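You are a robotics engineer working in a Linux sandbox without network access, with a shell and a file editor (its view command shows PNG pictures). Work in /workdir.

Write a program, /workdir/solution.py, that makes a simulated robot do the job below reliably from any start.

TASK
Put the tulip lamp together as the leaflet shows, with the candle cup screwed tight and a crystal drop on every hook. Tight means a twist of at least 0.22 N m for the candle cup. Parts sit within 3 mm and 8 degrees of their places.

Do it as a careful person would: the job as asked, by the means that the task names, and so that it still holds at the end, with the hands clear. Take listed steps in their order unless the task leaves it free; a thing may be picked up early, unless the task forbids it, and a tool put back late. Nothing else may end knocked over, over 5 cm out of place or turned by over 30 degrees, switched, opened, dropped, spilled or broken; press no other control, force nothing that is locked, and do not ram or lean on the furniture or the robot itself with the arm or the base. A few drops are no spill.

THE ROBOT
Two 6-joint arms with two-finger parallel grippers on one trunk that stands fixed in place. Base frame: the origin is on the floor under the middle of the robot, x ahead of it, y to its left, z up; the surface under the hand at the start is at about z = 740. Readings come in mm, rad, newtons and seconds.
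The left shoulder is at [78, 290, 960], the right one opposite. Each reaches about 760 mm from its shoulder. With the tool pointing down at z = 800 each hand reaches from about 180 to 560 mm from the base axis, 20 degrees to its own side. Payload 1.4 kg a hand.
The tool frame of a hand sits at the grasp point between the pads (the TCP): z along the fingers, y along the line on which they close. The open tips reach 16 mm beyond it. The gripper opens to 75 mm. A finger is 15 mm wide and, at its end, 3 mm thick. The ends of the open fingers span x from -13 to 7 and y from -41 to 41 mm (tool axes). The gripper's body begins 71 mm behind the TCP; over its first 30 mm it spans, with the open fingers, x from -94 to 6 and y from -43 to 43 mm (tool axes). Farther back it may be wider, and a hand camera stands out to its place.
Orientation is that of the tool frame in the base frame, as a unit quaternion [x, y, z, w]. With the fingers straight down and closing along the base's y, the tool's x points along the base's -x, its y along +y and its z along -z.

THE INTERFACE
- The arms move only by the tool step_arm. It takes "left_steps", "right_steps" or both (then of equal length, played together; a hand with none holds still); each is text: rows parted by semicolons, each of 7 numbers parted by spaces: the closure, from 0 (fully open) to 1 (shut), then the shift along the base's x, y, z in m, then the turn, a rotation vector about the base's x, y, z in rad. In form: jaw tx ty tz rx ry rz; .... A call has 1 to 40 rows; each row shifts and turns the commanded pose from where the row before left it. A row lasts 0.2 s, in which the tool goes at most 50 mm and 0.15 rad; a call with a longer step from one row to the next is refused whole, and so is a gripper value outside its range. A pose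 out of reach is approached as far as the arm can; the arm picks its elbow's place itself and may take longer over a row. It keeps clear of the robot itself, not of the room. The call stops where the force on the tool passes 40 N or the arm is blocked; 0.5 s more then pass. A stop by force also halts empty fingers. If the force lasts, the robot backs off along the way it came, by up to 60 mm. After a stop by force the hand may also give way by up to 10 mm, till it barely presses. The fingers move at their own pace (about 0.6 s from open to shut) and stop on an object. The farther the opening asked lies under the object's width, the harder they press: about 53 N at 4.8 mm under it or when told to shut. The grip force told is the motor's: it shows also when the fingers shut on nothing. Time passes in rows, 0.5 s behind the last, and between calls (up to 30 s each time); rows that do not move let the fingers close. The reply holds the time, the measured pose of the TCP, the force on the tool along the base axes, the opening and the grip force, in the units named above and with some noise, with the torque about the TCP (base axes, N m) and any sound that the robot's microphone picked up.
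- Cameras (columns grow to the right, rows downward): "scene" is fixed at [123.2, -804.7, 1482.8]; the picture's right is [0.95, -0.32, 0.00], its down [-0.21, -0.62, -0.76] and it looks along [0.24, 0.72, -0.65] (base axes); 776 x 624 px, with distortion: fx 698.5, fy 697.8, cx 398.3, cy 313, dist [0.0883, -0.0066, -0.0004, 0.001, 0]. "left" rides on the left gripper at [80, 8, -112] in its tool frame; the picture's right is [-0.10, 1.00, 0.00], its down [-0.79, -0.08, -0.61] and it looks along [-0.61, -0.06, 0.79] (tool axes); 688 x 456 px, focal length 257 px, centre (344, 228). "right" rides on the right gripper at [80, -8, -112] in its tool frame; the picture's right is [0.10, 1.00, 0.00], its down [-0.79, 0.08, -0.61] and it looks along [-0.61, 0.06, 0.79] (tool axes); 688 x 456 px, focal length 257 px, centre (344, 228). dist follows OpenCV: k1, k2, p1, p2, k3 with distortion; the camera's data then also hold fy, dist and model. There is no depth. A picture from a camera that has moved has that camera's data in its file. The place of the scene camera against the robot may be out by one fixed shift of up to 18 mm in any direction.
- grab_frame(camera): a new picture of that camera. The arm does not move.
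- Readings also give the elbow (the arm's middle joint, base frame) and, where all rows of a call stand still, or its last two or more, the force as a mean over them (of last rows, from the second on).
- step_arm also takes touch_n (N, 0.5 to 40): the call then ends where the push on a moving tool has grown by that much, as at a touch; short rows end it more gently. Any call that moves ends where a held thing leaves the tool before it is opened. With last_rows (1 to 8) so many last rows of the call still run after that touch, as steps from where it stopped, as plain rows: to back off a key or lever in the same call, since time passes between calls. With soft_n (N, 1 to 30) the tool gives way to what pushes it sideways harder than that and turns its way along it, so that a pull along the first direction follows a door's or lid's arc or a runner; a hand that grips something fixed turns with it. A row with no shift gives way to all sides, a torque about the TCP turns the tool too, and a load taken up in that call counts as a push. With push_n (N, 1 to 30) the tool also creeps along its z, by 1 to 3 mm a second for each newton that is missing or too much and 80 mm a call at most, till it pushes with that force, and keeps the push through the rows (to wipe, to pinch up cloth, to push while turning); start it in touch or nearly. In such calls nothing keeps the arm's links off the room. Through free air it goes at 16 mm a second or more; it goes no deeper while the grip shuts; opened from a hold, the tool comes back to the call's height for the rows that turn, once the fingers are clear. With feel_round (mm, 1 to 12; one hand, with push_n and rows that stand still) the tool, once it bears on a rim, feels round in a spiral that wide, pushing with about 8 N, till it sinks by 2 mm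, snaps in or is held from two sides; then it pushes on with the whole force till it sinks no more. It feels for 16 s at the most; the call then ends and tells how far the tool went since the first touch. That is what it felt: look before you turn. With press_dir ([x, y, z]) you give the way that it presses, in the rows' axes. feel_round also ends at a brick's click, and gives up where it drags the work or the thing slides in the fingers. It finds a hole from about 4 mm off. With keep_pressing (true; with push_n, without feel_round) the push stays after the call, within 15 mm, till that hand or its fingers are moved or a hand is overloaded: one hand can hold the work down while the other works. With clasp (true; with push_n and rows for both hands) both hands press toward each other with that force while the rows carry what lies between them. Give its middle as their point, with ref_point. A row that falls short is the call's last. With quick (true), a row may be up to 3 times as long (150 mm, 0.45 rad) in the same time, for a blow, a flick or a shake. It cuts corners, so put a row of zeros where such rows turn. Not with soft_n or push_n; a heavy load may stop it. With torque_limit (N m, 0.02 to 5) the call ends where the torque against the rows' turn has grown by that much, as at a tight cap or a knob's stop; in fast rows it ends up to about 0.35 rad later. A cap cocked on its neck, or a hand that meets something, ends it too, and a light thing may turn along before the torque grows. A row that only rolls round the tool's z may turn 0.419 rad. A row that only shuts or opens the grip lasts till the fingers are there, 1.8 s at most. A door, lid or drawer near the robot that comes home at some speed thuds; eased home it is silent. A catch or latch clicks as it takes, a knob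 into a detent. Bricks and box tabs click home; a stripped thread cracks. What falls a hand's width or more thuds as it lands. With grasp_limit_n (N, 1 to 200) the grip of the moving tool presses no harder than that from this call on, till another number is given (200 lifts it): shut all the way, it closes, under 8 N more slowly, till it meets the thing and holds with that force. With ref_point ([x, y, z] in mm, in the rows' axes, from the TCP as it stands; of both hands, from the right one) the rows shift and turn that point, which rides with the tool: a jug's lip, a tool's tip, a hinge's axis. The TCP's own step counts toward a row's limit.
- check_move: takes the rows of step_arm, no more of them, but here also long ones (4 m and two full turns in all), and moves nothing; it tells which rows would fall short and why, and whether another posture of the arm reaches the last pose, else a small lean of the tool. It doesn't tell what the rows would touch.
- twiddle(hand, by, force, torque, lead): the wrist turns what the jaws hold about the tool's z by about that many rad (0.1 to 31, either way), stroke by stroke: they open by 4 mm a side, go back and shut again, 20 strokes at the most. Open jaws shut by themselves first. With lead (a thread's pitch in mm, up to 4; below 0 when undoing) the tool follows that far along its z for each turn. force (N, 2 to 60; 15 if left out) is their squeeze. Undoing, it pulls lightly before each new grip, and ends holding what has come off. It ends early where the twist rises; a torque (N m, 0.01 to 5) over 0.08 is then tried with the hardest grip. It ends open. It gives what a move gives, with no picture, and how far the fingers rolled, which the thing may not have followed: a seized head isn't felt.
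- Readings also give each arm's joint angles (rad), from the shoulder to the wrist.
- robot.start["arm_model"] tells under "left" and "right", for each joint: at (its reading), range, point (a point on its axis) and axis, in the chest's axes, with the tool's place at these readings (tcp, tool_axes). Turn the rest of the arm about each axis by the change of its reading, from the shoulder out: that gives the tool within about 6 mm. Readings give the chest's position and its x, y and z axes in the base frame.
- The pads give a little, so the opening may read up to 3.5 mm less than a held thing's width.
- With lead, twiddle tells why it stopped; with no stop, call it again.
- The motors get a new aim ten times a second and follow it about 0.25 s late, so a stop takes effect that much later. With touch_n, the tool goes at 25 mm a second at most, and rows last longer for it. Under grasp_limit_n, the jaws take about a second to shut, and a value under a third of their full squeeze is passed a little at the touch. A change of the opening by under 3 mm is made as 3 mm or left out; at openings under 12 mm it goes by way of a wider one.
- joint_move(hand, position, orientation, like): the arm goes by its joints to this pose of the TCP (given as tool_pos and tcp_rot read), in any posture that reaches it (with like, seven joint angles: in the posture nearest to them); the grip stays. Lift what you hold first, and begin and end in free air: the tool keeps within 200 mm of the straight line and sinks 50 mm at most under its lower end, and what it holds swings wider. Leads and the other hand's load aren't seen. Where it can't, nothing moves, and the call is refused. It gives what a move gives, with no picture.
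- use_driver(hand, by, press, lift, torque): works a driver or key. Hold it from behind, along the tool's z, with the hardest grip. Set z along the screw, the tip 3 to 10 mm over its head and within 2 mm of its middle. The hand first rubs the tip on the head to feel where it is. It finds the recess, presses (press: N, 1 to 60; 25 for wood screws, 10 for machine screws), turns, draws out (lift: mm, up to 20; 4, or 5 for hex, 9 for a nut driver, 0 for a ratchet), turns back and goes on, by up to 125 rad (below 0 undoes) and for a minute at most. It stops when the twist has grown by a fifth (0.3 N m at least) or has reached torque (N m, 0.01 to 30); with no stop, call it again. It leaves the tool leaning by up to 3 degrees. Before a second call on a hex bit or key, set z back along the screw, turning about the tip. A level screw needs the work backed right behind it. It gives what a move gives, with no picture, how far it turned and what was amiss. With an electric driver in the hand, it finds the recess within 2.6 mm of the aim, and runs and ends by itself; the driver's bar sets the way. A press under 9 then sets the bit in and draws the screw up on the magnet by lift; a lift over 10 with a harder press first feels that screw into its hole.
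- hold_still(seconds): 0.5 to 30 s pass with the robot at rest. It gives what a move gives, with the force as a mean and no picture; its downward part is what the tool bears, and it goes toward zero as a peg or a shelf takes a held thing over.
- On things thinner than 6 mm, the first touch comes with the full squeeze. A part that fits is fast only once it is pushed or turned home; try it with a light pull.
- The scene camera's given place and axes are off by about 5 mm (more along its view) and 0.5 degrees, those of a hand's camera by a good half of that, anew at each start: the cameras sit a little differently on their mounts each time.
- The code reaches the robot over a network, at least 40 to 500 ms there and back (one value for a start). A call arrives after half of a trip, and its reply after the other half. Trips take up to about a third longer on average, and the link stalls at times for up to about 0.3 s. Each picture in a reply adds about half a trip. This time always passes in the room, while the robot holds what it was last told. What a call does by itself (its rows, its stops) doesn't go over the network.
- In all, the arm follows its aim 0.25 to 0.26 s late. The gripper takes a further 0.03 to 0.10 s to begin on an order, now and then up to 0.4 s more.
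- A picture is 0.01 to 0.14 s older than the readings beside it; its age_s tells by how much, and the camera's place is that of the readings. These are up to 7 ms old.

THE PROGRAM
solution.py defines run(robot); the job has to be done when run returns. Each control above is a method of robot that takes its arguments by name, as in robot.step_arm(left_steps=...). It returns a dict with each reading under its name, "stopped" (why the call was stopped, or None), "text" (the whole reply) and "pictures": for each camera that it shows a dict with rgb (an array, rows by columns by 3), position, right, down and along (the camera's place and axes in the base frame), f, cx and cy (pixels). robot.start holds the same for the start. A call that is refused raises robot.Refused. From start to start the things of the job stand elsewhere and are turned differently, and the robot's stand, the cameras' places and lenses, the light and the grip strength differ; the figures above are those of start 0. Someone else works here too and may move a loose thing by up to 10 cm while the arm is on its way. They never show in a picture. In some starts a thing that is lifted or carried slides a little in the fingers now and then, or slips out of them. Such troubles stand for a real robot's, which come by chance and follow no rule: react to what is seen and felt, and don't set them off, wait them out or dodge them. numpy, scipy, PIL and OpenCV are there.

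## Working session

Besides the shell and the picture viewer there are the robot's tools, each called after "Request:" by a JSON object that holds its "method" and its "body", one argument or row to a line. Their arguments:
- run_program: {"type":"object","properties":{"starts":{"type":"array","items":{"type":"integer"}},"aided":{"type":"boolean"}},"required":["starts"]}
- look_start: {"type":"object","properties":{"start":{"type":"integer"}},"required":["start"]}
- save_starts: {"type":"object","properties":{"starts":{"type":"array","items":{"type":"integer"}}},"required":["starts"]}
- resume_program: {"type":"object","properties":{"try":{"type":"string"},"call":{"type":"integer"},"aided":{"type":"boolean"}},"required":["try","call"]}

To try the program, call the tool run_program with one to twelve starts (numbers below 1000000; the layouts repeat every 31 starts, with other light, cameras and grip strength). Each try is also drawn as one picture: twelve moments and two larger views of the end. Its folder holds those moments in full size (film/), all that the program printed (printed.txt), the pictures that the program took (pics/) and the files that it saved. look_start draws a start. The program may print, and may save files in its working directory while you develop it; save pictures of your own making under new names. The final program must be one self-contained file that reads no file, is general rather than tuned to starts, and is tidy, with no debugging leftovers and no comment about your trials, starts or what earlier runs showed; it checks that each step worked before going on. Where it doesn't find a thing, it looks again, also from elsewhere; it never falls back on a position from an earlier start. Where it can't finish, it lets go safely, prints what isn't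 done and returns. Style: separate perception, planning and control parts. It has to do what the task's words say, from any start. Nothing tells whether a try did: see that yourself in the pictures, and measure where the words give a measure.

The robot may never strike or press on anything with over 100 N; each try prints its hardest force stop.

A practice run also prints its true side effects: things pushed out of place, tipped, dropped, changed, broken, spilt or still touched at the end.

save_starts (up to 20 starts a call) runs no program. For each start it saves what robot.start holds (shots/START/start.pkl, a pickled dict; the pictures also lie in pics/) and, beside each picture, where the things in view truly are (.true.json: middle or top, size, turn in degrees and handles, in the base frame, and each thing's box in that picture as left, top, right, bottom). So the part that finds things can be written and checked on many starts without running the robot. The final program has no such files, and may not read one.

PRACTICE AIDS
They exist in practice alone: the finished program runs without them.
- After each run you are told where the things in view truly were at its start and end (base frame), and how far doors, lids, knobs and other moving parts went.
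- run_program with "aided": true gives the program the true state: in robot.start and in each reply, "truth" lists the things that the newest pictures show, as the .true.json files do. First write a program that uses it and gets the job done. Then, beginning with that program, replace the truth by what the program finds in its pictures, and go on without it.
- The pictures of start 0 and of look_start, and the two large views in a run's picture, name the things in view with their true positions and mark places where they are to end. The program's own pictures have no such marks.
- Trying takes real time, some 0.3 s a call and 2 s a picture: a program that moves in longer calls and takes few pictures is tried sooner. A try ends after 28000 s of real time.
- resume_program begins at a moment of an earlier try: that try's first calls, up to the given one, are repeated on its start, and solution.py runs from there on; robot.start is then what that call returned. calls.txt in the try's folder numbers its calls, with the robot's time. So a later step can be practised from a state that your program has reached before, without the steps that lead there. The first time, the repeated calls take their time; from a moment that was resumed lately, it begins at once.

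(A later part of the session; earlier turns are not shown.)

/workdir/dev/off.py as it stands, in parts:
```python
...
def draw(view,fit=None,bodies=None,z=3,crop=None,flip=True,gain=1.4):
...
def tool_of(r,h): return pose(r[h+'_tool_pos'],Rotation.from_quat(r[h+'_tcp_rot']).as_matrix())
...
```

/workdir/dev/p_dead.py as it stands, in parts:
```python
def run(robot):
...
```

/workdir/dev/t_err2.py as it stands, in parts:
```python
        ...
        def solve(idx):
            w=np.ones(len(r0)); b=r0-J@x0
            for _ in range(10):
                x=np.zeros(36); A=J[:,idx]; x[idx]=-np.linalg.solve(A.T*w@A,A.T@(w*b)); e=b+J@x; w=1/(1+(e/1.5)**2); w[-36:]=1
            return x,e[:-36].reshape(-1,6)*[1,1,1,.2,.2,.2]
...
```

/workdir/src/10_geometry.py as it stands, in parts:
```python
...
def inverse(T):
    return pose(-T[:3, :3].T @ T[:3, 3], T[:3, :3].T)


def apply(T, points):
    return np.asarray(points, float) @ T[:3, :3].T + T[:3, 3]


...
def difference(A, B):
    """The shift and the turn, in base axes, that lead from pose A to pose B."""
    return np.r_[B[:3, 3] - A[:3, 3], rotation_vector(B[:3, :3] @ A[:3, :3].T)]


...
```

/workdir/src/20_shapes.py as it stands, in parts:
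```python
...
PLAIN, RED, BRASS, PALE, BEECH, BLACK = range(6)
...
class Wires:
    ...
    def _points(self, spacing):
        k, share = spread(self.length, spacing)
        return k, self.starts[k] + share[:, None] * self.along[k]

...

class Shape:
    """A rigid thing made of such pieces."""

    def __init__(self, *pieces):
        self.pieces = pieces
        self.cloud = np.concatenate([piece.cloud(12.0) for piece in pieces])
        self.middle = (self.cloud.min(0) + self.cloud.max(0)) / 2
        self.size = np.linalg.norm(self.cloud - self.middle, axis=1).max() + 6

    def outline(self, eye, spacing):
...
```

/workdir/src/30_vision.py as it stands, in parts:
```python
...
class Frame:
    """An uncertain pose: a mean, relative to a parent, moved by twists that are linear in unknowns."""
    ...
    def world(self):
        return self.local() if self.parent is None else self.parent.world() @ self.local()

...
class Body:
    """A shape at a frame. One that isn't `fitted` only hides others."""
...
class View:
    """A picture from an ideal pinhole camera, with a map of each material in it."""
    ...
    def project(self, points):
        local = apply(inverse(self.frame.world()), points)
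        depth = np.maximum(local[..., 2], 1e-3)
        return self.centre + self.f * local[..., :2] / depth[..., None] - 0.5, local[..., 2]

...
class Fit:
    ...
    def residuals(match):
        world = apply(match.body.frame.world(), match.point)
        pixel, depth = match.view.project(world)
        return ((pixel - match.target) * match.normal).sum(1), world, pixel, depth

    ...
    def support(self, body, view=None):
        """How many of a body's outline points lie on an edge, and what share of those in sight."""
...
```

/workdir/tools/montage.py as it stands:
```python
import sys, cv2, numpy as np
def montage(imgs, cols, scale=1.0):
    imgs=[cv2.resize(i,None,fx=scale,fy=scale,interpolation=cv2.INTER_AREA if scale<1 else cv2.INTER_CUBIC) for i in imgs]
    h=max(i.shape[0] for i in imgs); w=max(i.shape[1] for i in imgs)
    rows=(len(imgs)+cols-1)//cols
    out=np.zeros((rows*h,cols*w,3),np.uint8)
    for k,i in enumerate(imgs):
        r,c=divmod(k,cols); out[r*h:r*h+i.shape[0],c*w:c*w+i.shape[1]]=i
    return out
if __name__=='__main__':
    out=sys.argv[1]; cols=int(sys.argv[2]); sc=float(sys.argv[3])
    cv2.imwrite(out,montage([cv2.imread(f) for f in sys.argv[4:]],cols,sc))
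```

View /workdir/view/m1.png

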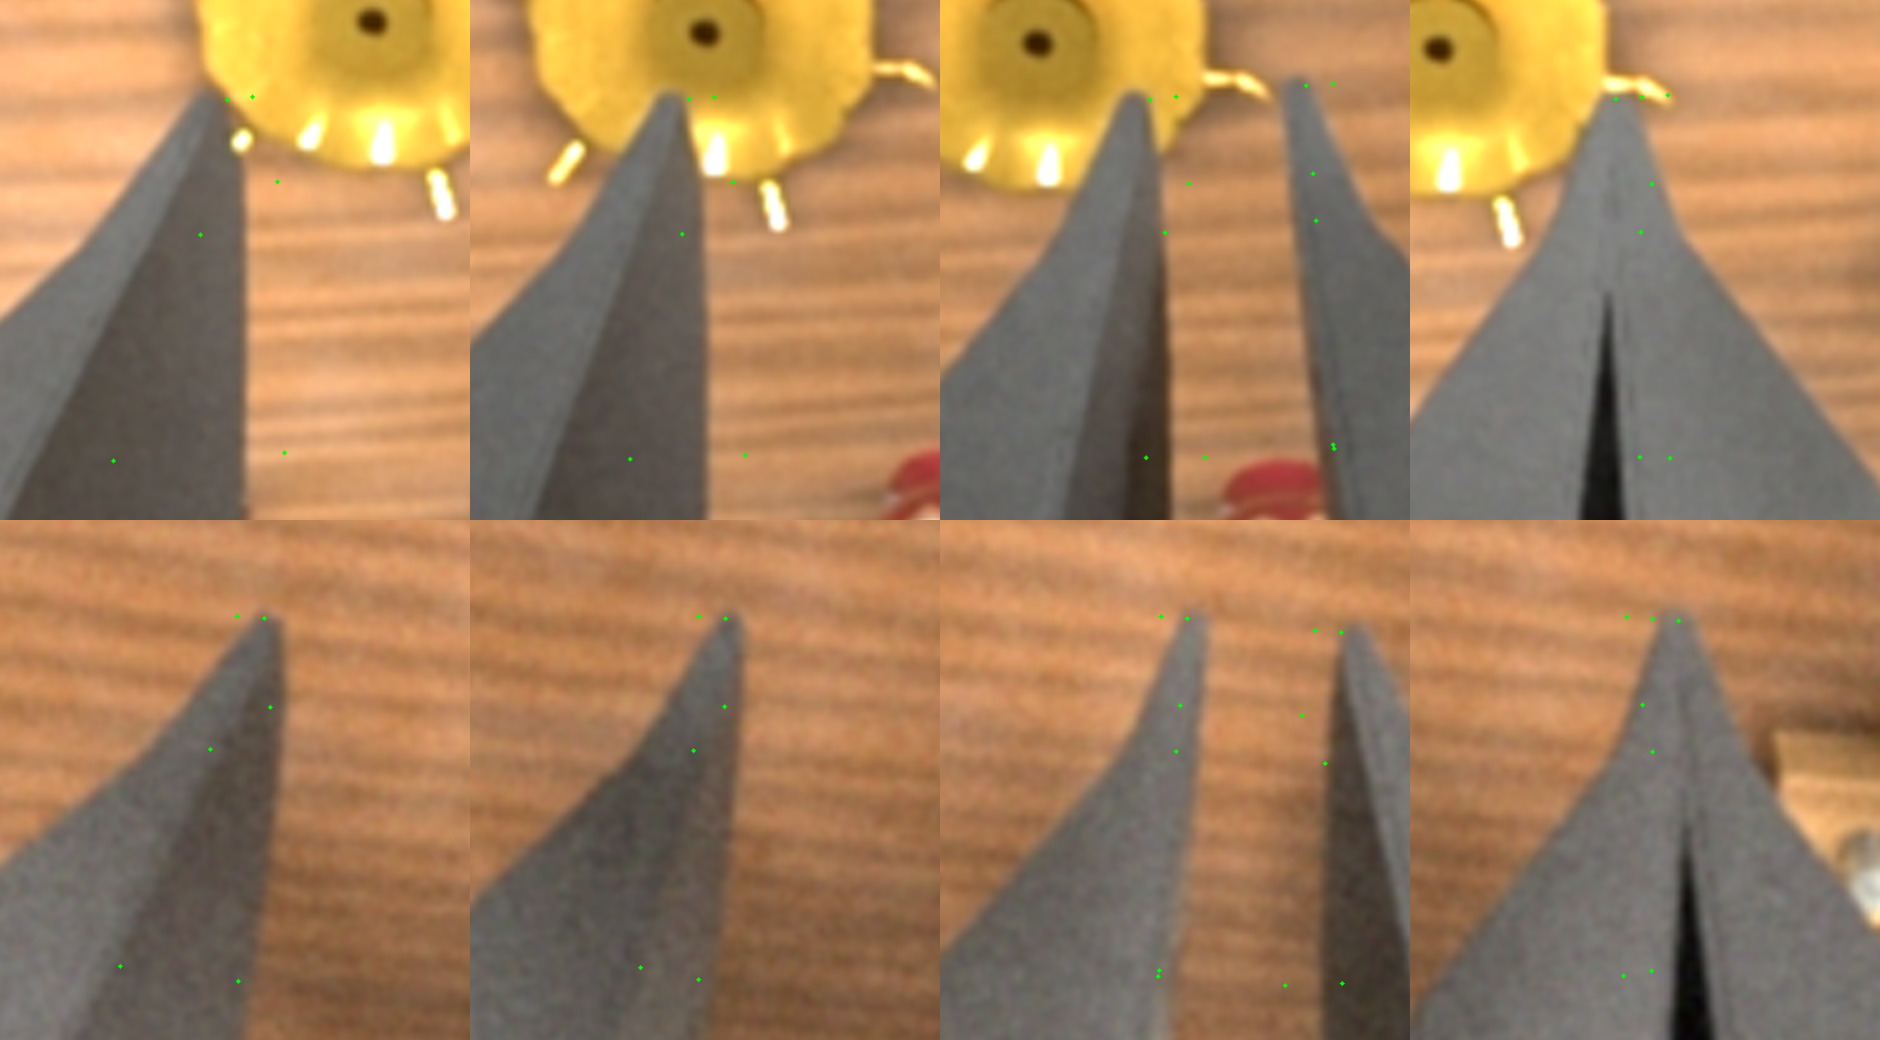

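```bash
cd /workdir; python3 - <<'EOF'
s=open('src/20_shapes.py').read()
s=s.replace('''class Shape:
    """A rigid''','''class Borders(Wires):
    """Lines along which a material ends, each with the direction that points away from it."""

    def __init__(self, paths, outward, material):
        super().__init__(paths, 0.0, material)
        self.outward = np.repeat(np.array(outward, float), [len(path) - 1 for path in paths], axis=0)

    def outline(self, eye, spacing):
        k, point = self._points(spacing * 0.6)
        return outline(point, self.along[k], self.outward[k], self.material)


class Shape:
    """A rigid''')
open('src/20_shapes.py','w').write(s)
EOF
cat > dev/t_f2.py <<'EOF'
exec(open('/workdir/dev/off.py').read())
data=[]
for s in range(31):
    d=pickle.load(open(f'shots/{s}/start.pkl','rb'))
    for h in HANDS: data.append((View(d['pictures'][h]),tool_of(d,h),d[h+'_opening']))
par=np.array([2.5,15, 7,-10, 19,-40,  -6,15, -28,-8, -50,-32, 16.])
def fingers(p,o):
    paths=[];out=[]
    for sd in (1,-1):
        paths+=[[(6,sd*(o/2+p[2*k]),p[2*k+1]) for k in range(3)],[(p[6+2*k],sd*o/2,p[7+2*k]) for k in range(3)],[(3,sd*(o/2),p[12]),(3,sd*(o/2+1.5),p[12])]]
        out+=[(0,sd,0),(0,-sd,0),(0,0,1)]
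    return Shape(Borders(paths,out,BLACK))
for it in range(5):
    A=[];B=[];W=[];M=[];S=[]
    for v,T,o in data:
        v.frame=Frame(v.given,(3,3,3,.005,.005,.005)); b=Body('f',fingers(par,o),Frame(T))
        f=Fit([v],[b]).run((12,8,4,2)); m=f.matches[0]; e,Wd,px,dep=f.residuals(m); S.append(f.support(b)[1])
        M.append(difference(T@inverse(T)@v.given,v.frame.world())); M[-1][:3]=T[:3,:3].T@M[-1][:3]
        w=b.shape.pieces[0]; off=m.point[:,None]-w.starts; sh=np.clip((off*w.along).sum(2)/w.length**2,0,1); k=np.linalg.norm(off-sh[...,None]*w.along,axis=2).argmin(1); sh=sh[np.arange(len(k)),k]
        J=[]
        for j in range(13):
            w2=fingers(par+0.01*np.eye(13)[j],o).pieces[0]; J.append(((v.project(apply(T,w2.starts[k]+sh[:,None]*w2.along[k]))[0]-px)*m.normal).sum(1)*100)
        A.append(np.array(J).T);B.append(e);W.append(m.strength/(1+(e/1.5)**2)**2)
    A,B,W=map(np.concatenate,(A,B,W)); par-=np.linalg.solve(A.T*W@A+np.eye(13)*2,A.T@(W*B)); M=np.array(M)
    print(par,'mount mean',M.mean(0)[:3],'sd',M.std(0)*[1,1,1,57,57,57],np.percentile(S,[0,10,50]))
print(M[::2].mean(0),M[1::2].mean(0))
ims=[]
for v,T,o in data[:6]:
    v.frame=Frame(v.given,(3,3,3,.005,.005,.005)); b=Body('f',fingers(par,o),Frame(T)); f=Fit([v],[b]).run((12,8,4,2))
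    ims.append(draw(v,f,z=3,crop=(344,250,125),flip=False)[130:600])
cv2.imwrite('view/m1.png',montage(ims[:2],2,1))
EOF
python3 dev/t_f2.py
```

```text
[  2.53  14.98   6.93 -10.17  19.14 -39.92  -7.82  16.72 -26.81  -8.36 -47.29 -34.44  16.32] mount mean [-1.98  0.13  3.16] sd [2.42 1.92 3.28 0.17 0.12 0.08] [0.58 0.7  0.75]
[  2.5   14.97   6.85  -9.98  19.17 -39.9   -8.22  16.99 -27.43  -8.52 -45.41 -35.85  16.69] mount mean [-2.06  0.13  3.59] sd [2.44 1.91 3.27 0.16 0.12 0.1 ] [0.63 0.81 0.9 ]
[  2.44  14.94   6.82  -9.93  19.21 -39.87  -8.38  17.06 -26.32  -7.01 -45.09 -35.96  16.94] mount mean [-1.9   0.12  3.82] sd [2.43 1.97 3.28 0.16 0.12 0.14] [0.63 0.84 0.93]
[  2.39  14.92   6.8   -9.94  19.25 -39.87  -8.37  17.01 -25.3   -5.51 -44.91 -35.98  17.15] mount mean [-1.73  0.12  3.92] sd [2.43 1.98 3.28 0.16 0.12 0.15] [0.64 0.84 0.93]
[  2.36  14.9    6.8   -9.97  19.27 -39.87  -8.33  16.93 -24.26  -3.98 -44.79 -35.95  17.4 ] mount mean [-1.63  0.12  3.99] sd [2.43 1.98 3.28 0.16 0.12 0.16] [0.65 0.84 0.93]
[-1.26  0.55  2.23  0.    0.   -0.  ] [-1.99 -0.31  5.74  0.    0.    0.  ]
```

View /workdir/view/m1.png

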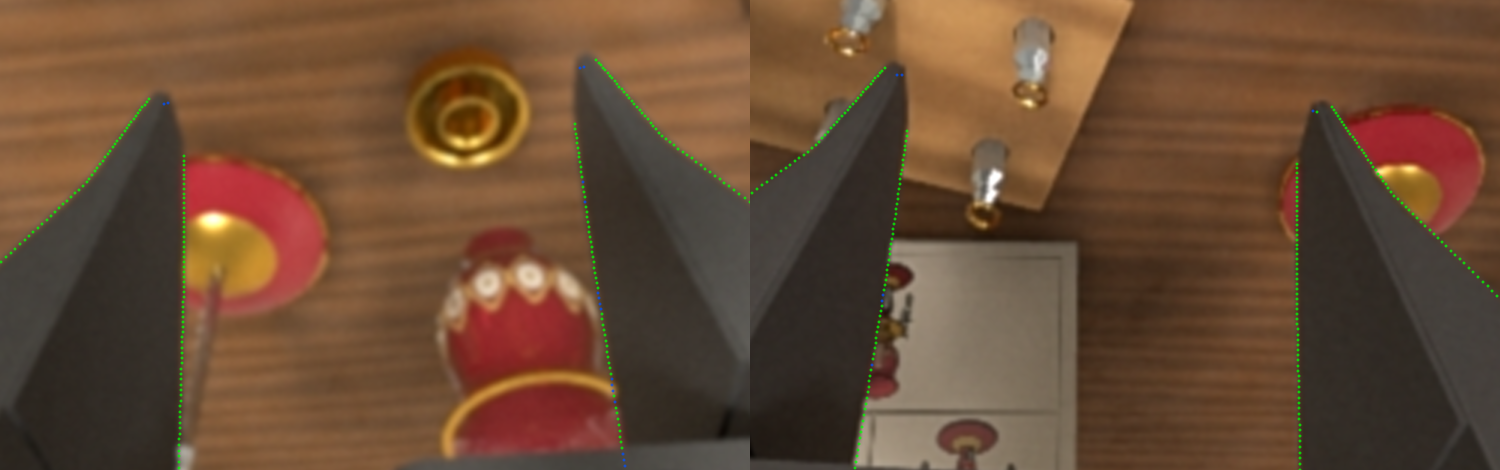

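```bash
cd /workdir; ls -la . src dev
```

```text
.:
total 52
drwxr-xr-x 10 agent agent 4096 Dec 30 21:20 .
drwxr-xr-x 22 root  root  4096 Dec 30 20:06 ..
drwxr-xr-x  2 agent agent 4096 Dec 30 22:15 dev
drwxr-xr-x  2 agent agent 4096 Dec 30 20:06 pics
drwxr-xr-x 13 agent agent 4096 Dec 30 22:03 runs
drwxr-xr-x 33 agent agent 4096 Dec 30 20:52 shots
-rw-r--r--  1 agent agent 4273 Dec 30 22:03 solution.py
drwxr-xr-x  2 agent agent 4096 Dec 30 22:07 src
drwxr-xr-x  3 agent agent 4096 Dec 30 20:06 start0
drwxr-xr-x  2 agent agent 4096 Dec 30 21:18 tools
drwxr-xr-x  2 agent agent 4096 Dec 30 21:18 view

dev:
total 11888
drwxr-xr-x  2 agent agent     4096 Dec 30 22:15 .
drwxr-xr-x 10 agent agent     4096 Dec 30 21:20 ..
-rw-r--r--  1 agent agent 12101638 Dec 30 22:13 cams.pkl
-rw-r--r--  1 agent agent     1717 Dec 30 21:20 kin.py
-rw-r--r--  1 agent agent     2706 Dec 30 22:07 off.py
-rw-r--r--  1 agent agent     1537 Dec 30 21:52 p_calib.py
-rw-r--r--  1 agent agent     2503 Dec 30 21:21 p_closeup.py
-rw-r--r--  1 agent agent     1442 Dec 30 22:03 p_dead.py
-rw-r--r--  1 agent agent      742 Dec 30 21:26 p_grip.py
-rw-r--r--  1 agent agent     1114 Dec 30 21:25 probe.py
-rw-r--r--  1 agent agent      992 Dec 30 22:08 t_all.py
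-rw-r--r--  1 agent agent     1046 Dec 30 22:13 t_err.py
-rw-r--r--  1 agent agent     2664 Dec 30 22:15 t_err2.py
-rw-r--r--  1 agent agent      652 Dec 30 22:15 t_f.py
-rw-r--r--  1 agent agent     1939 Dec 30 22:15 t_f2.py
-rw-r--r--  1 agent agent      600 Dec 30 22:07 t_fit.py
-rw-r--r--  1 agent agent     3592 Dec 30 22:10 t_refine.py
-rw-r--r--  1 agent agent     1870 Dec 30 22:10 t_shape.py

src:
total 48
drwxr-xr-x  2 agent agent  4096 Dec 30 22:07 .
drwxr-xr-x 10 agent agent  4096 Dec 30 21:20 ..
-rw-r--r--  1 agent agent   365 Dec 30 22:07 00_head.py
-rw-r--r--  1 agent agent  2382 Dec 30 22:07 10_geometry.py
-rw-r--r--  1 agent agent 11014 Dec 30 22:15 20_shapes.py
-rw-r--r--  1 agent agent  3440 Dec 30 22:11 25_parts.py
-rw-r--r--  1 agent agent 12961 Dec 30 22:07 30_vision.py
```

```bash
cd /workdir; cat src/00_head.py src/10_geometry.py src/20_shapes.py src/25_parts.py
```

```text
"""Assemble the tulip lamp with two arms.

Lengths are in mm, angles in rad, poses are 4x4 matrices in the base frame.
"""
from collections import namedtuple

import cv2
import numpy as np
from scipy.spatial import ConvexHull
from scipy.spatial.transform import Rotation

TABLE_Z = 740.0
UP = np.array([0.0, 0.0, 1.0])
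DEG = np.pi / 180
HANDS = ("left", "right")


# ======================================================================
# Geometry
# ======================================================================

def skew(v):
    return np.array([[0, -v[2], v[1]], [v[2], 0, -v[0]], [-v[1], v[0], 0.0]])


def unit(v):
    v = np.asarray(v, float)
    return v / np.maximum(np.linalg.norm(v, axis=-1, keepdims=True), 1e-12)


def wrap(angle, period=2 * np.pi):
    return (angle + period / 2) % period - period / 2


def heading(v):
    return float(np.arctan2(v[1], v[0]))


def level(azimuth):
    """The level unit vector with this heading."""
    return np.array([np.cos(azimuth), np.sin(azimuth), 0.0])


def rotation(vector):
    return cv2.Rodrigues(np.asarray(vector, float))[0]


def rotation_vector(R):
    v = np.array([R[2, 1] - R[1, 2], R[0, 2] - R[2, 0], R[1, 0] - R[0, 1]]) / 2
    sine, cosine = np.sqrt(v @ v), (R[0, 0] + R[1, 1] + R[2, 2] - 1) / 2
    if cosine < -0.99:
        return Rotation.from_matrix(R).as_rotvec()
    return v * (np.arctan2(sine, cosine) / sine) if sine > 1e-9 else v


def pose(position=(0, 0, 0), R=None):
    T = np.eye(4)
    T[:3, 3] = position
    if R is not None:
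        T[:3, :3] = R
    return T


def upright(x, y, yaw=0.0, z=TABLE_Z):
    return pose((x, y, z), rotation(UP * yaw))


def inverse(T):
    return pose(-T[:3, :3].T @ T[:3, 3], T[:3, :3].T)


def apply(T, points):
    return np.asarray(points, float) @ T[:3, :3].T + T[:3, 3]


def shifted(T, shift):
    return pose(T[:3, 3] + shift, T[:3, :3])


def turned(T, vector, about):
    """The pose turned by a rotation vector round a point."""
    R = rotation(vector)
    return pose(about + R @ (T[:3, 3] - about), R @ T[:3, :3])


def difference(A, B):
    """The shift and the turn, in base axes, that lead from pose A to pose B."""
    return np.r_[B[:3, 3] - A[:3, 3], rotation_vector(B[:3, :3] @ A[:3, :3].T)]


def blend(A, B, share):
    d = difference(A, B) * share
    return pose(A[:3, 3] + d[:3], rotation(d[3:]) @ A[:3, :3])


def lean(T):
    """The angle between a pose's z and the vertical."""
    return float(np.arccos(np.clip(T[2, 2], -1, 1)))


def tool_axes(azimuth, tilt, roll=0.0):
    """Fingers tilted from straight down toward a heading, then rolled round themselves."""
    return (rotation(UP * azimuth) @ rotation([0, -tilt, 0]) @ np.diag([-1.0, 1, -1])
            @ rotation(UP * roll))


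# ======================================================================
# Shapes: what the parts look like and which room they take
# ======================================================================

PLAIN, RED, BRASS, PALE, BEECH, BLACK = range(6)

# Points on an outline, with its direction there, a vector toward its outer side, the
# materials on both sides and, for a wire, its radius.
Outline = namedtuple("Outline", "point along out inner outer radius")


def outline(point, along, out, inner, outer=PLAIN, radius=0.0):
    n = len(point)
    return Outline(point, np.broadcast_to(along, (n, 3)), np.broadcast_to(out, (n, 3)),
                   np.broadcast_to(inner, n), np.broadcast_to(outer, n), np.broadcast_to(radius, n))


def joined(outlines):
    outlines = list(outlines) or [outline(np.zeros((0, 3)), UP, UP, PLAIN)]
    return Outline(*(np.concatenate(field) for field in zip(*outlines)))


def chosen(lines, which):
    return Outline(*(field[which] for field in lines))


def spread(lengths, spacing):
    """Sample pieces of these lengths: for each sample its piece, and its share of the way."""
    counts = np.maximum(np.round(np.asarray(lengths) / spacing), 1).astype(int)
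    piece = np.repeat(np.arange(len(counts)), counts)
    return piece, (np.arange(len(piece)) - (np.cumsum(counts) - counts)[piece] + 0.5) / counts[piece]


class Lathe:
    """A body of revolution round z.

    The profile runs counter-clockwise in the (r, z) plane. Its rows are (r, z, material of the
    band that begins there, whether that circle shows as a line).
    """

    def __init__(self, rows):
        rows = np.array(rows, float)
        self.r, self.z = rows[:, 0], rows[:, 1]
        self.material, self.crease = rows[:-1, 2].astype(int), rows[:, 3] > 0
        self.dr, self.dz = np.diff(self.r), np.diff(self.z)
        self.length = np.hypot(self.dr, self.dz)
        self.nr, self.nz = self.dz / self.length, -self.dr / self.length

    def outline(self, eye, spacing):
        return joined([self._flanks(eye, spacing), self._circles(eye, spacing)])

    def _flanks(self, eye, spacing):
        """The straight lines where the bands turn away from the eye."""
        with np.errstate(all="ignore"):
            cosine = (self.r[:-1] - self.nz * (eye[2] - self.z[:-1]) / self.nr) / np.hypot(*eye[:2])
        bands = np.flatnonzero((np.abs(cosine) < 1) & (self.nr > 0) & (self.length > spacing / 2))
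        piece, share = spread(self.length[bands], spacing)
        k, share = np.tile(bands[piece], 2), np.tile(share, 2)
        angle = heading(eye) + np.repeat([1, -1], len(piece)) * np.arccos(cosine[k])
        radial = np.c_[np.cos(angle), np.sin(angle), 0 * angle]

        def mix(r, z):
            return radial * r[:, None] + UP * z[:, None]
        return outline(mix(self.r[k] + share * self.dr[k], self.z[k] + share * self.dz[k]),
                       mix(self.dr[k], self.dz[k]), mix(self.nr[k], self.nz[k]), self.material[k])

    def _circles(self, eye, spacing):
        """The arcs between two bands that bound the picture of the body or show as lines."""
        corners = 1 + np.flatnonzero(self.r[1:-1] > 0)
        piece, share = spread(2 * np.pi * self.r[corners], spacing)
        b = corners[piece]
        a = b - 1
        radial = np.c_[np.cos(2 * np.pi * share), np.sin(2 * np.pi * share), 0 * share]

        def mix(r, z):
            return radial * r[:, None] + UP * z[:, None]
        point = mix(self.r[b], self.z[b])
        sight = unit(eye - point)
        normal_a, normal_b = mix(self.nr[a], self.nz[a]), mix(self.nr[b], self.nz[b])
        sees_a, sees_b = (normal_a * sight).sum(1) > 0, (normal_b * sight).sum(1) > 0
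        rim = (sees_a != sees_b) & (self.dr[a] * self.dz[b] - self.dz[a] * self.dr[b] > 0)
        line = sees_a & sees_b & self.crease[b]
        out = np.where(rim[:, None], normal_a + normal_b, mix(self.dr[b], self.dz[b]))
        lines = outline(point, np.cross(UP, radial), out, np.where(sees_a, self.material[a], self.material[b]),
                        np.where(rim, PLAIN, self.material[b]))
        return chosen(lines, rim | line)

    def hides(self, eye, points):
        ray = (points - eye)[:, None, :]
        reach = 1 - 1.5 / np.linalg.norm(ray, axis=2)
        dz = np.where(np.abs(self.dz) < 0.02, 0.02, self.dz)
        slope = self.dr / dz
        r0, r1 = self.r[:-1] + slope * (eye[2] - self.z[:-1]) - 0.1, slope * ray[..., 2]
        a = ray[..., 0] ** 2 + ray[..., 1] ** 2 - r1 ** 2
        b = ray[..., 0] * eye[0] + ray[..., 1] * eye[1] - r0 * r1
        c = eye[0] ** 2 + eye[1] ** 2 - r0 ** 2
        hidden = np.zeros(len(points), bool)
        with np.errstate(all="ignore"):
            root = np.sqrt(b * b - a * c)
            for t in ((-b - root) / a, (-b + root) / a):
                share = (eye[2] + t * ray[..., 2] - self.z[:-1]) / dz
                hidden |= ((t > 0) & (t < reach) & (share >= 0) & (share <= 1)).any(1)
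        return hidden

    def distance(self, points):
        """The signed distance of points from the surface."""
        r = np.hypot(points[:, 0], points[:, 1])[:, None] - self.r[:-1]
        z = points[:, 2:] - self.z[:-1]
        share = np.clip((r * self.dr + z * self.dz) / self.length ** 2, 0, 1)
        gap = np.hypot(r - share * self.dr, z - share * self.dz).min(1)
        with np.errstate(all="ignore"):
            crossings = (((z >= 0) != (z >= self.dz)) & (r < z * self.dr / self.dz)).sum(1)
        return np.where(crossings % 2 == 1, -gap, gap)

    def cloud(self, spacing):
        piece, share = spread(self.length, spacing)
        r = np.r_[self.r[piece] + share * self.dr[piece], self.r.max()]
        z = np.r_[self.z[piece] + share * self.dz[piece], self.z[self.r.argmax()]]
        ring, share = spread(2 * np.pi * r, spacing)
        return np.c_[r[ring] * np.cos(2 * np.pi * share), r[ring] * np.sin(2 * np.pi * share), z[ring]]


class Block:
    """A convex body, given by its corners."""

    def __init__(self, corners, material=PLAIN):
        self.corners, self.material = np.array(corners, float), material
        hull = ConvexHull(self.corners)
        self.planes = np.unique(hull.equations.round(6), axis=0)
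        edges = [(np.intersect1d(hull.simplices[i], hull.simplices[j]), hull.equations[[i, j], :3])
                 for i, others in enumerate(hull.neighbors) for j in others
                 if i < j and hull.equations[i, :3] @ hull.equations[j, :3] < 0.9999]
        self.ends = self.corners[np.array([ends for ends, _ in edges])]
        self.normals = np.array([normals for _, normals in edges])
        self.along = self.ends[:, 1] - self.ends[:, 0]

    def _edge_points(self, spacing):
        k, share = spread(np.linalg.norm(self.along, axis=1), spacing)
        return k, self.ends[k, 0] + share[:, None] * self.along[k]

    def outline(self, eye, spacing):
        k, point = self._edge_points(2 * spacing)
        seen = (np.einsum("nij,nj->ni", self.normals[k], eye - point) > 0).sum(1)
        lines = outline(point, self.along[k], self.normals[k].sum(1), self.material,
                        np.where(seen == 2, self.material, PLAIN))
        return chosen(lines, seen > 0)

    def hides(self, eye, points):
        ray = points - eye
        height, rate = self.planes[:, :3] @ eye + self.planes[:, 3] + 0.2, ray @ self.planes[:, :3].T
        t = -height / np.where(np.abs(rate) < 1e-9, 1e-9, rate)
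        enter = np.where(rate < -1e-9, t, 0).max(1)
        leave = np.where(rate >= -1e-9, t, 1).min(1)
        return np.maximum(enter, 0) < np.minimum(leave, 1)

    def distance(self, points):
        return (points @ self.planes[:, :3].T + self.planes[:, 3]).max(1)

    def cloud(self, spacing):
        return np.r_[self.corners, self._edge_points(spacing)[1]]


def box(low, high, material=PLAIN):
    return Block([(x, y, z) for x in (low[0], high[0]) for y in (low[1], high[1]) for z in (low[2], high[2])],
                 material)


class Wires:
    """Thin bent rods, each given by its corner points."""

    def __init__(self, paths, radius, material):
        self.starts = np.concatenate([np.array(path, float)[:-1] for path in paths])
        self.along = np.concatenate([np.diff(np.array(path, float), axis=0) for path in paths])
        self.length = np.linalg.norm(self.along, axis=1)
        self.radius, self.material = radius, material

    def _points(self, spacing):
        k, share = spread(self.length, spacing)
        return k, self.starts[k] + share[:, None] * self.along[k]

    def outline(self, eye, spacing):
        k, point = self._points(spacing * 0.6)
        out = np.cross(unit(self.along[k]), unit(point - eye))
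        lines = outline(point, self.along[k], out, self.material, radius=self.radius)
        return chosen(lines, np.linalg.norm(out, axis=1) > 0.35)

    def hides(self, eye, points):
        return np.zeros(len(points), bool)

    def distance(self, points):
        offset = points[:, None] - self.starts
        share = np.clip((offset * self.along).sum(2) / self.length ** 2, 0, 1)
        return np.linalg.norm(offset - share[..., None] * self.along, axis=2).min(1) - self.radius

    def cloud(self, spacing):
        return np.r_[self._points(spacing)[1], self.starts + self.along]


class Borders(Wires):
    """Lines along which a material ends, each with the direction that points away from it."""

    def __init__(self, paths, outward, material):
        super().__init__(paths, 0.0, material)
        self.outward = np.repeat(np.array(outward, float), [len(path) - 1 for path in paths], axis=0)

    def outline(self, eye, spacing):
        k, point = self._points(spacing * 0.6)
        return outline(point, self.along[k], self.outward[k], self.material)


class Shape:
    """A rigid thing made of such pieces."""

    def __init__(self, *pieces):
        self.pieces = pieces
        self.cloud = np.concatenate([piece.cloud(12.0) for piece in pieces])
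        self.middle = (self.cloud.min(0) + self.cloud.max(0)) / 2
        self.size = np.linalg.norm(self.cloud - self.middle, axis=1).max() + 6

    def outline(self, eye, spacing):
        return joined(piece.outline(eye, spacing) for piece in self.pieces)

    def hides(self, eye, points):
        ray = points - eye
        share = np.clip(ray @ (self.middle - eye) / (ray * ray).sum(1), 0, 1)
        near = np.linalg.norm(eye + share[:, None] * ray - self.middle, axis=1) < self.size
        hidden = np.zeros(len(points), bool)
        if near.any():
            hidden[near] = np.any([piece.hides(eye, points[near]) for piece in self.pieces], axis=0)
        return hidden

    def distance(self, points, within=60.0):
        """Signed distances from the surface; those over `within` are only lower bounds."""
        gap = np.linalg.norm(points - self.middle, axis=1) - self.size
        near = gap < within
        if near.any():
            gap[near] = np.min([piece.distance(points[near]) for piece in self.pieces], axis=0)
        return gap


FOOT_PROFILE = [(0, 0, RED, 0), (54, 0, RED, 0), (58.3, 4, BRASS, 0), (56.3, 6.9, RED, 1), (44, 13, RED, 0),
                (30, 18, BRASS, 1), (15, 25, BRASS, 0), (3.9, 27, PLAIN, 0), (3.9, 150.3, PLAIN, 0),
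                (2.7, 151.7, PLAIN, 0), (0, 151.7, PLAIN, 0)]
STEM_PROFILE = [(5.4, 0, RED, 0), (13.5, 0, RED, 0), (13.5, 7.3, RED, 0), (10, 14, RED, 0), (16, 28, RED, 0),
                (18.3, 42, RED, 0), (18.9, 52, RED, 0), (17.7, 64.5, RED, 0), (9.7, 87.4, RED, 0),
                (13.3, 94, RED, 0), (14, 99.8, RED, 0), (5.4, 99.8, RED, 1), (5.4, 0, RED, 0)]
DISH_PROFILE = [(4.2, 0, BRASS, 0), (20, 0, BRASS, 0), (47, 9, BRASS, 0), (47.5, 13.2, BRASS, 0), (30, 4, BRASS, 0),
                (16, 3, BRASS, 0), (16, 10.5, BRASS, 1), (4.2, 10.5, BRASS, 1), (4.2, 0, BRASS, 0)]
CUP_PROFILE = [(0, 0, BRASS, 0), (13, 0, BRASS, 0), (13, 18, BRASS, 0), (27.2, 19.2, BRASS, 0),
               (27.5, 36.3, BRASS, 0), (23.5, 35.7, BRASS, 1), (23.5, 23, BRASS, 0), (13.5, 23, BRASS, 0),
               (13.6, 40.4, BRASS, 1), (10.3, 39.9, BRASS, 1), (10.3, 23, BRASS, 0), (0, 23, BRASS, 0)]
CANDLE_PROFILE = [(0, 0, PALE, 0), (10, 0, PALE, 0), (10, 72, PALE, 0), (2.5, 80, PALE, 0), (0, 80, PALE, 0)]
SHADE_PROFILE = [(20, 0, RED, 0), (22, 0, RED, 0), (22, 18, RED, 0), (32.2, 30.4, RED, 0), (38.7, 45, RED, 0),
                 (39, 60, RED, 0), (35.6, 80, RED, 0), (33, 97.5, RED, 0), (36, 110, RED, 0), (42.5, 119, BRASS, 1),
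                 (44.2, 120.7, BRASS, 0), (42.5, 122, BRASS, 0), (40.5, 121, RED, 1), (31, 97.5, RED, 0),
                 (37, 55, RED, 0), (20, 18, RED, 0), (20, 0, RED, 0)]
DROP_PROFILE = [(0, 0, PALE, 0), (7.4, 12, PALE, 0), (7.4, 43.8, PALE, 0), (2.6, 51.7, PALE, 0),
                (5.3, 55.1, PALE, 0), (2, 59.5, PALE, 0), (0, 60, PALE, 0)]
HOOK = np.array([(49.5, 7.8), (58.8, 3.9), (70.5, 12.0)])      # root, valley and tip, as (r, z) of the dish
EYE_HEIGHT, EYE_RADIUS = 67.1, 6.5


def hook_paths(hook):
    return [[level(k * 60 * DEG) * r + UP * z for r, z in hook] for k in range(6)]


def eye_path(height, radius):
    return [[(0, radius * np.sin(a), height + radius * np.cos(a)) for a in np.arange(9) * 45 * DEG]]


SHAPES = {
    "foot": Shape(Lathe(FOOT_PROFILE)),
    "stem": Shape(Lathe(STEM_PROFILE)),
    "dish": Shape(Lathe(DISH_PROFILE), Wires(hook_paths(HOOK), 1.2, BRASS)),
    "cup": Shape(Lathe(CUP_PROFILE)),
    "candle": Shape(Lathe(CANDLE_PROFILE)),
    "shade": Shape(Lathe(SHADE_PROFILE)),
    "drop": Shape(Lathe(DROP_PROFILE), Wires(eye_path(EYE_HEIGHT, EYE_RADIUS), 1.0, BRASS)),
    "rack": Shape(box((-65, -105, 0), (65, 105, 28), BEECH)),
    "block": Shape(box((-30, -30, 0), (30, 30, 25), BEECH)),
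}


def hand_shape(opening, margin=0.0):
    """The gripper in its tool frame: fingers, palm, wrist and the camera's stalk."""
    sections = [(16, -6, 3), (-8, -28, 7), (-34, -52, 17), (-56, -94, 34), (-70, -94, 34)]
    pieces = []
    for side in (1, -1):
        for near, far in zip(sections, sections[1:]):
            pieces.append(Block([(x, side * (opening / 2 + y), z + margin * (z > 0))
                                 for z, back, thick in (near, far)
                                 for x in (back - margin, 6 + margin) for y in (-margin, thick + margin)]))
    pieces.append(box((-94 - margin, -48 - margin, -101), (8 + margin, 48 + margin, -70 + margin)))
    pieces.append(box((-76, -33, -200), (-10, 33, -101)))
    return Shape(*pieces)
```

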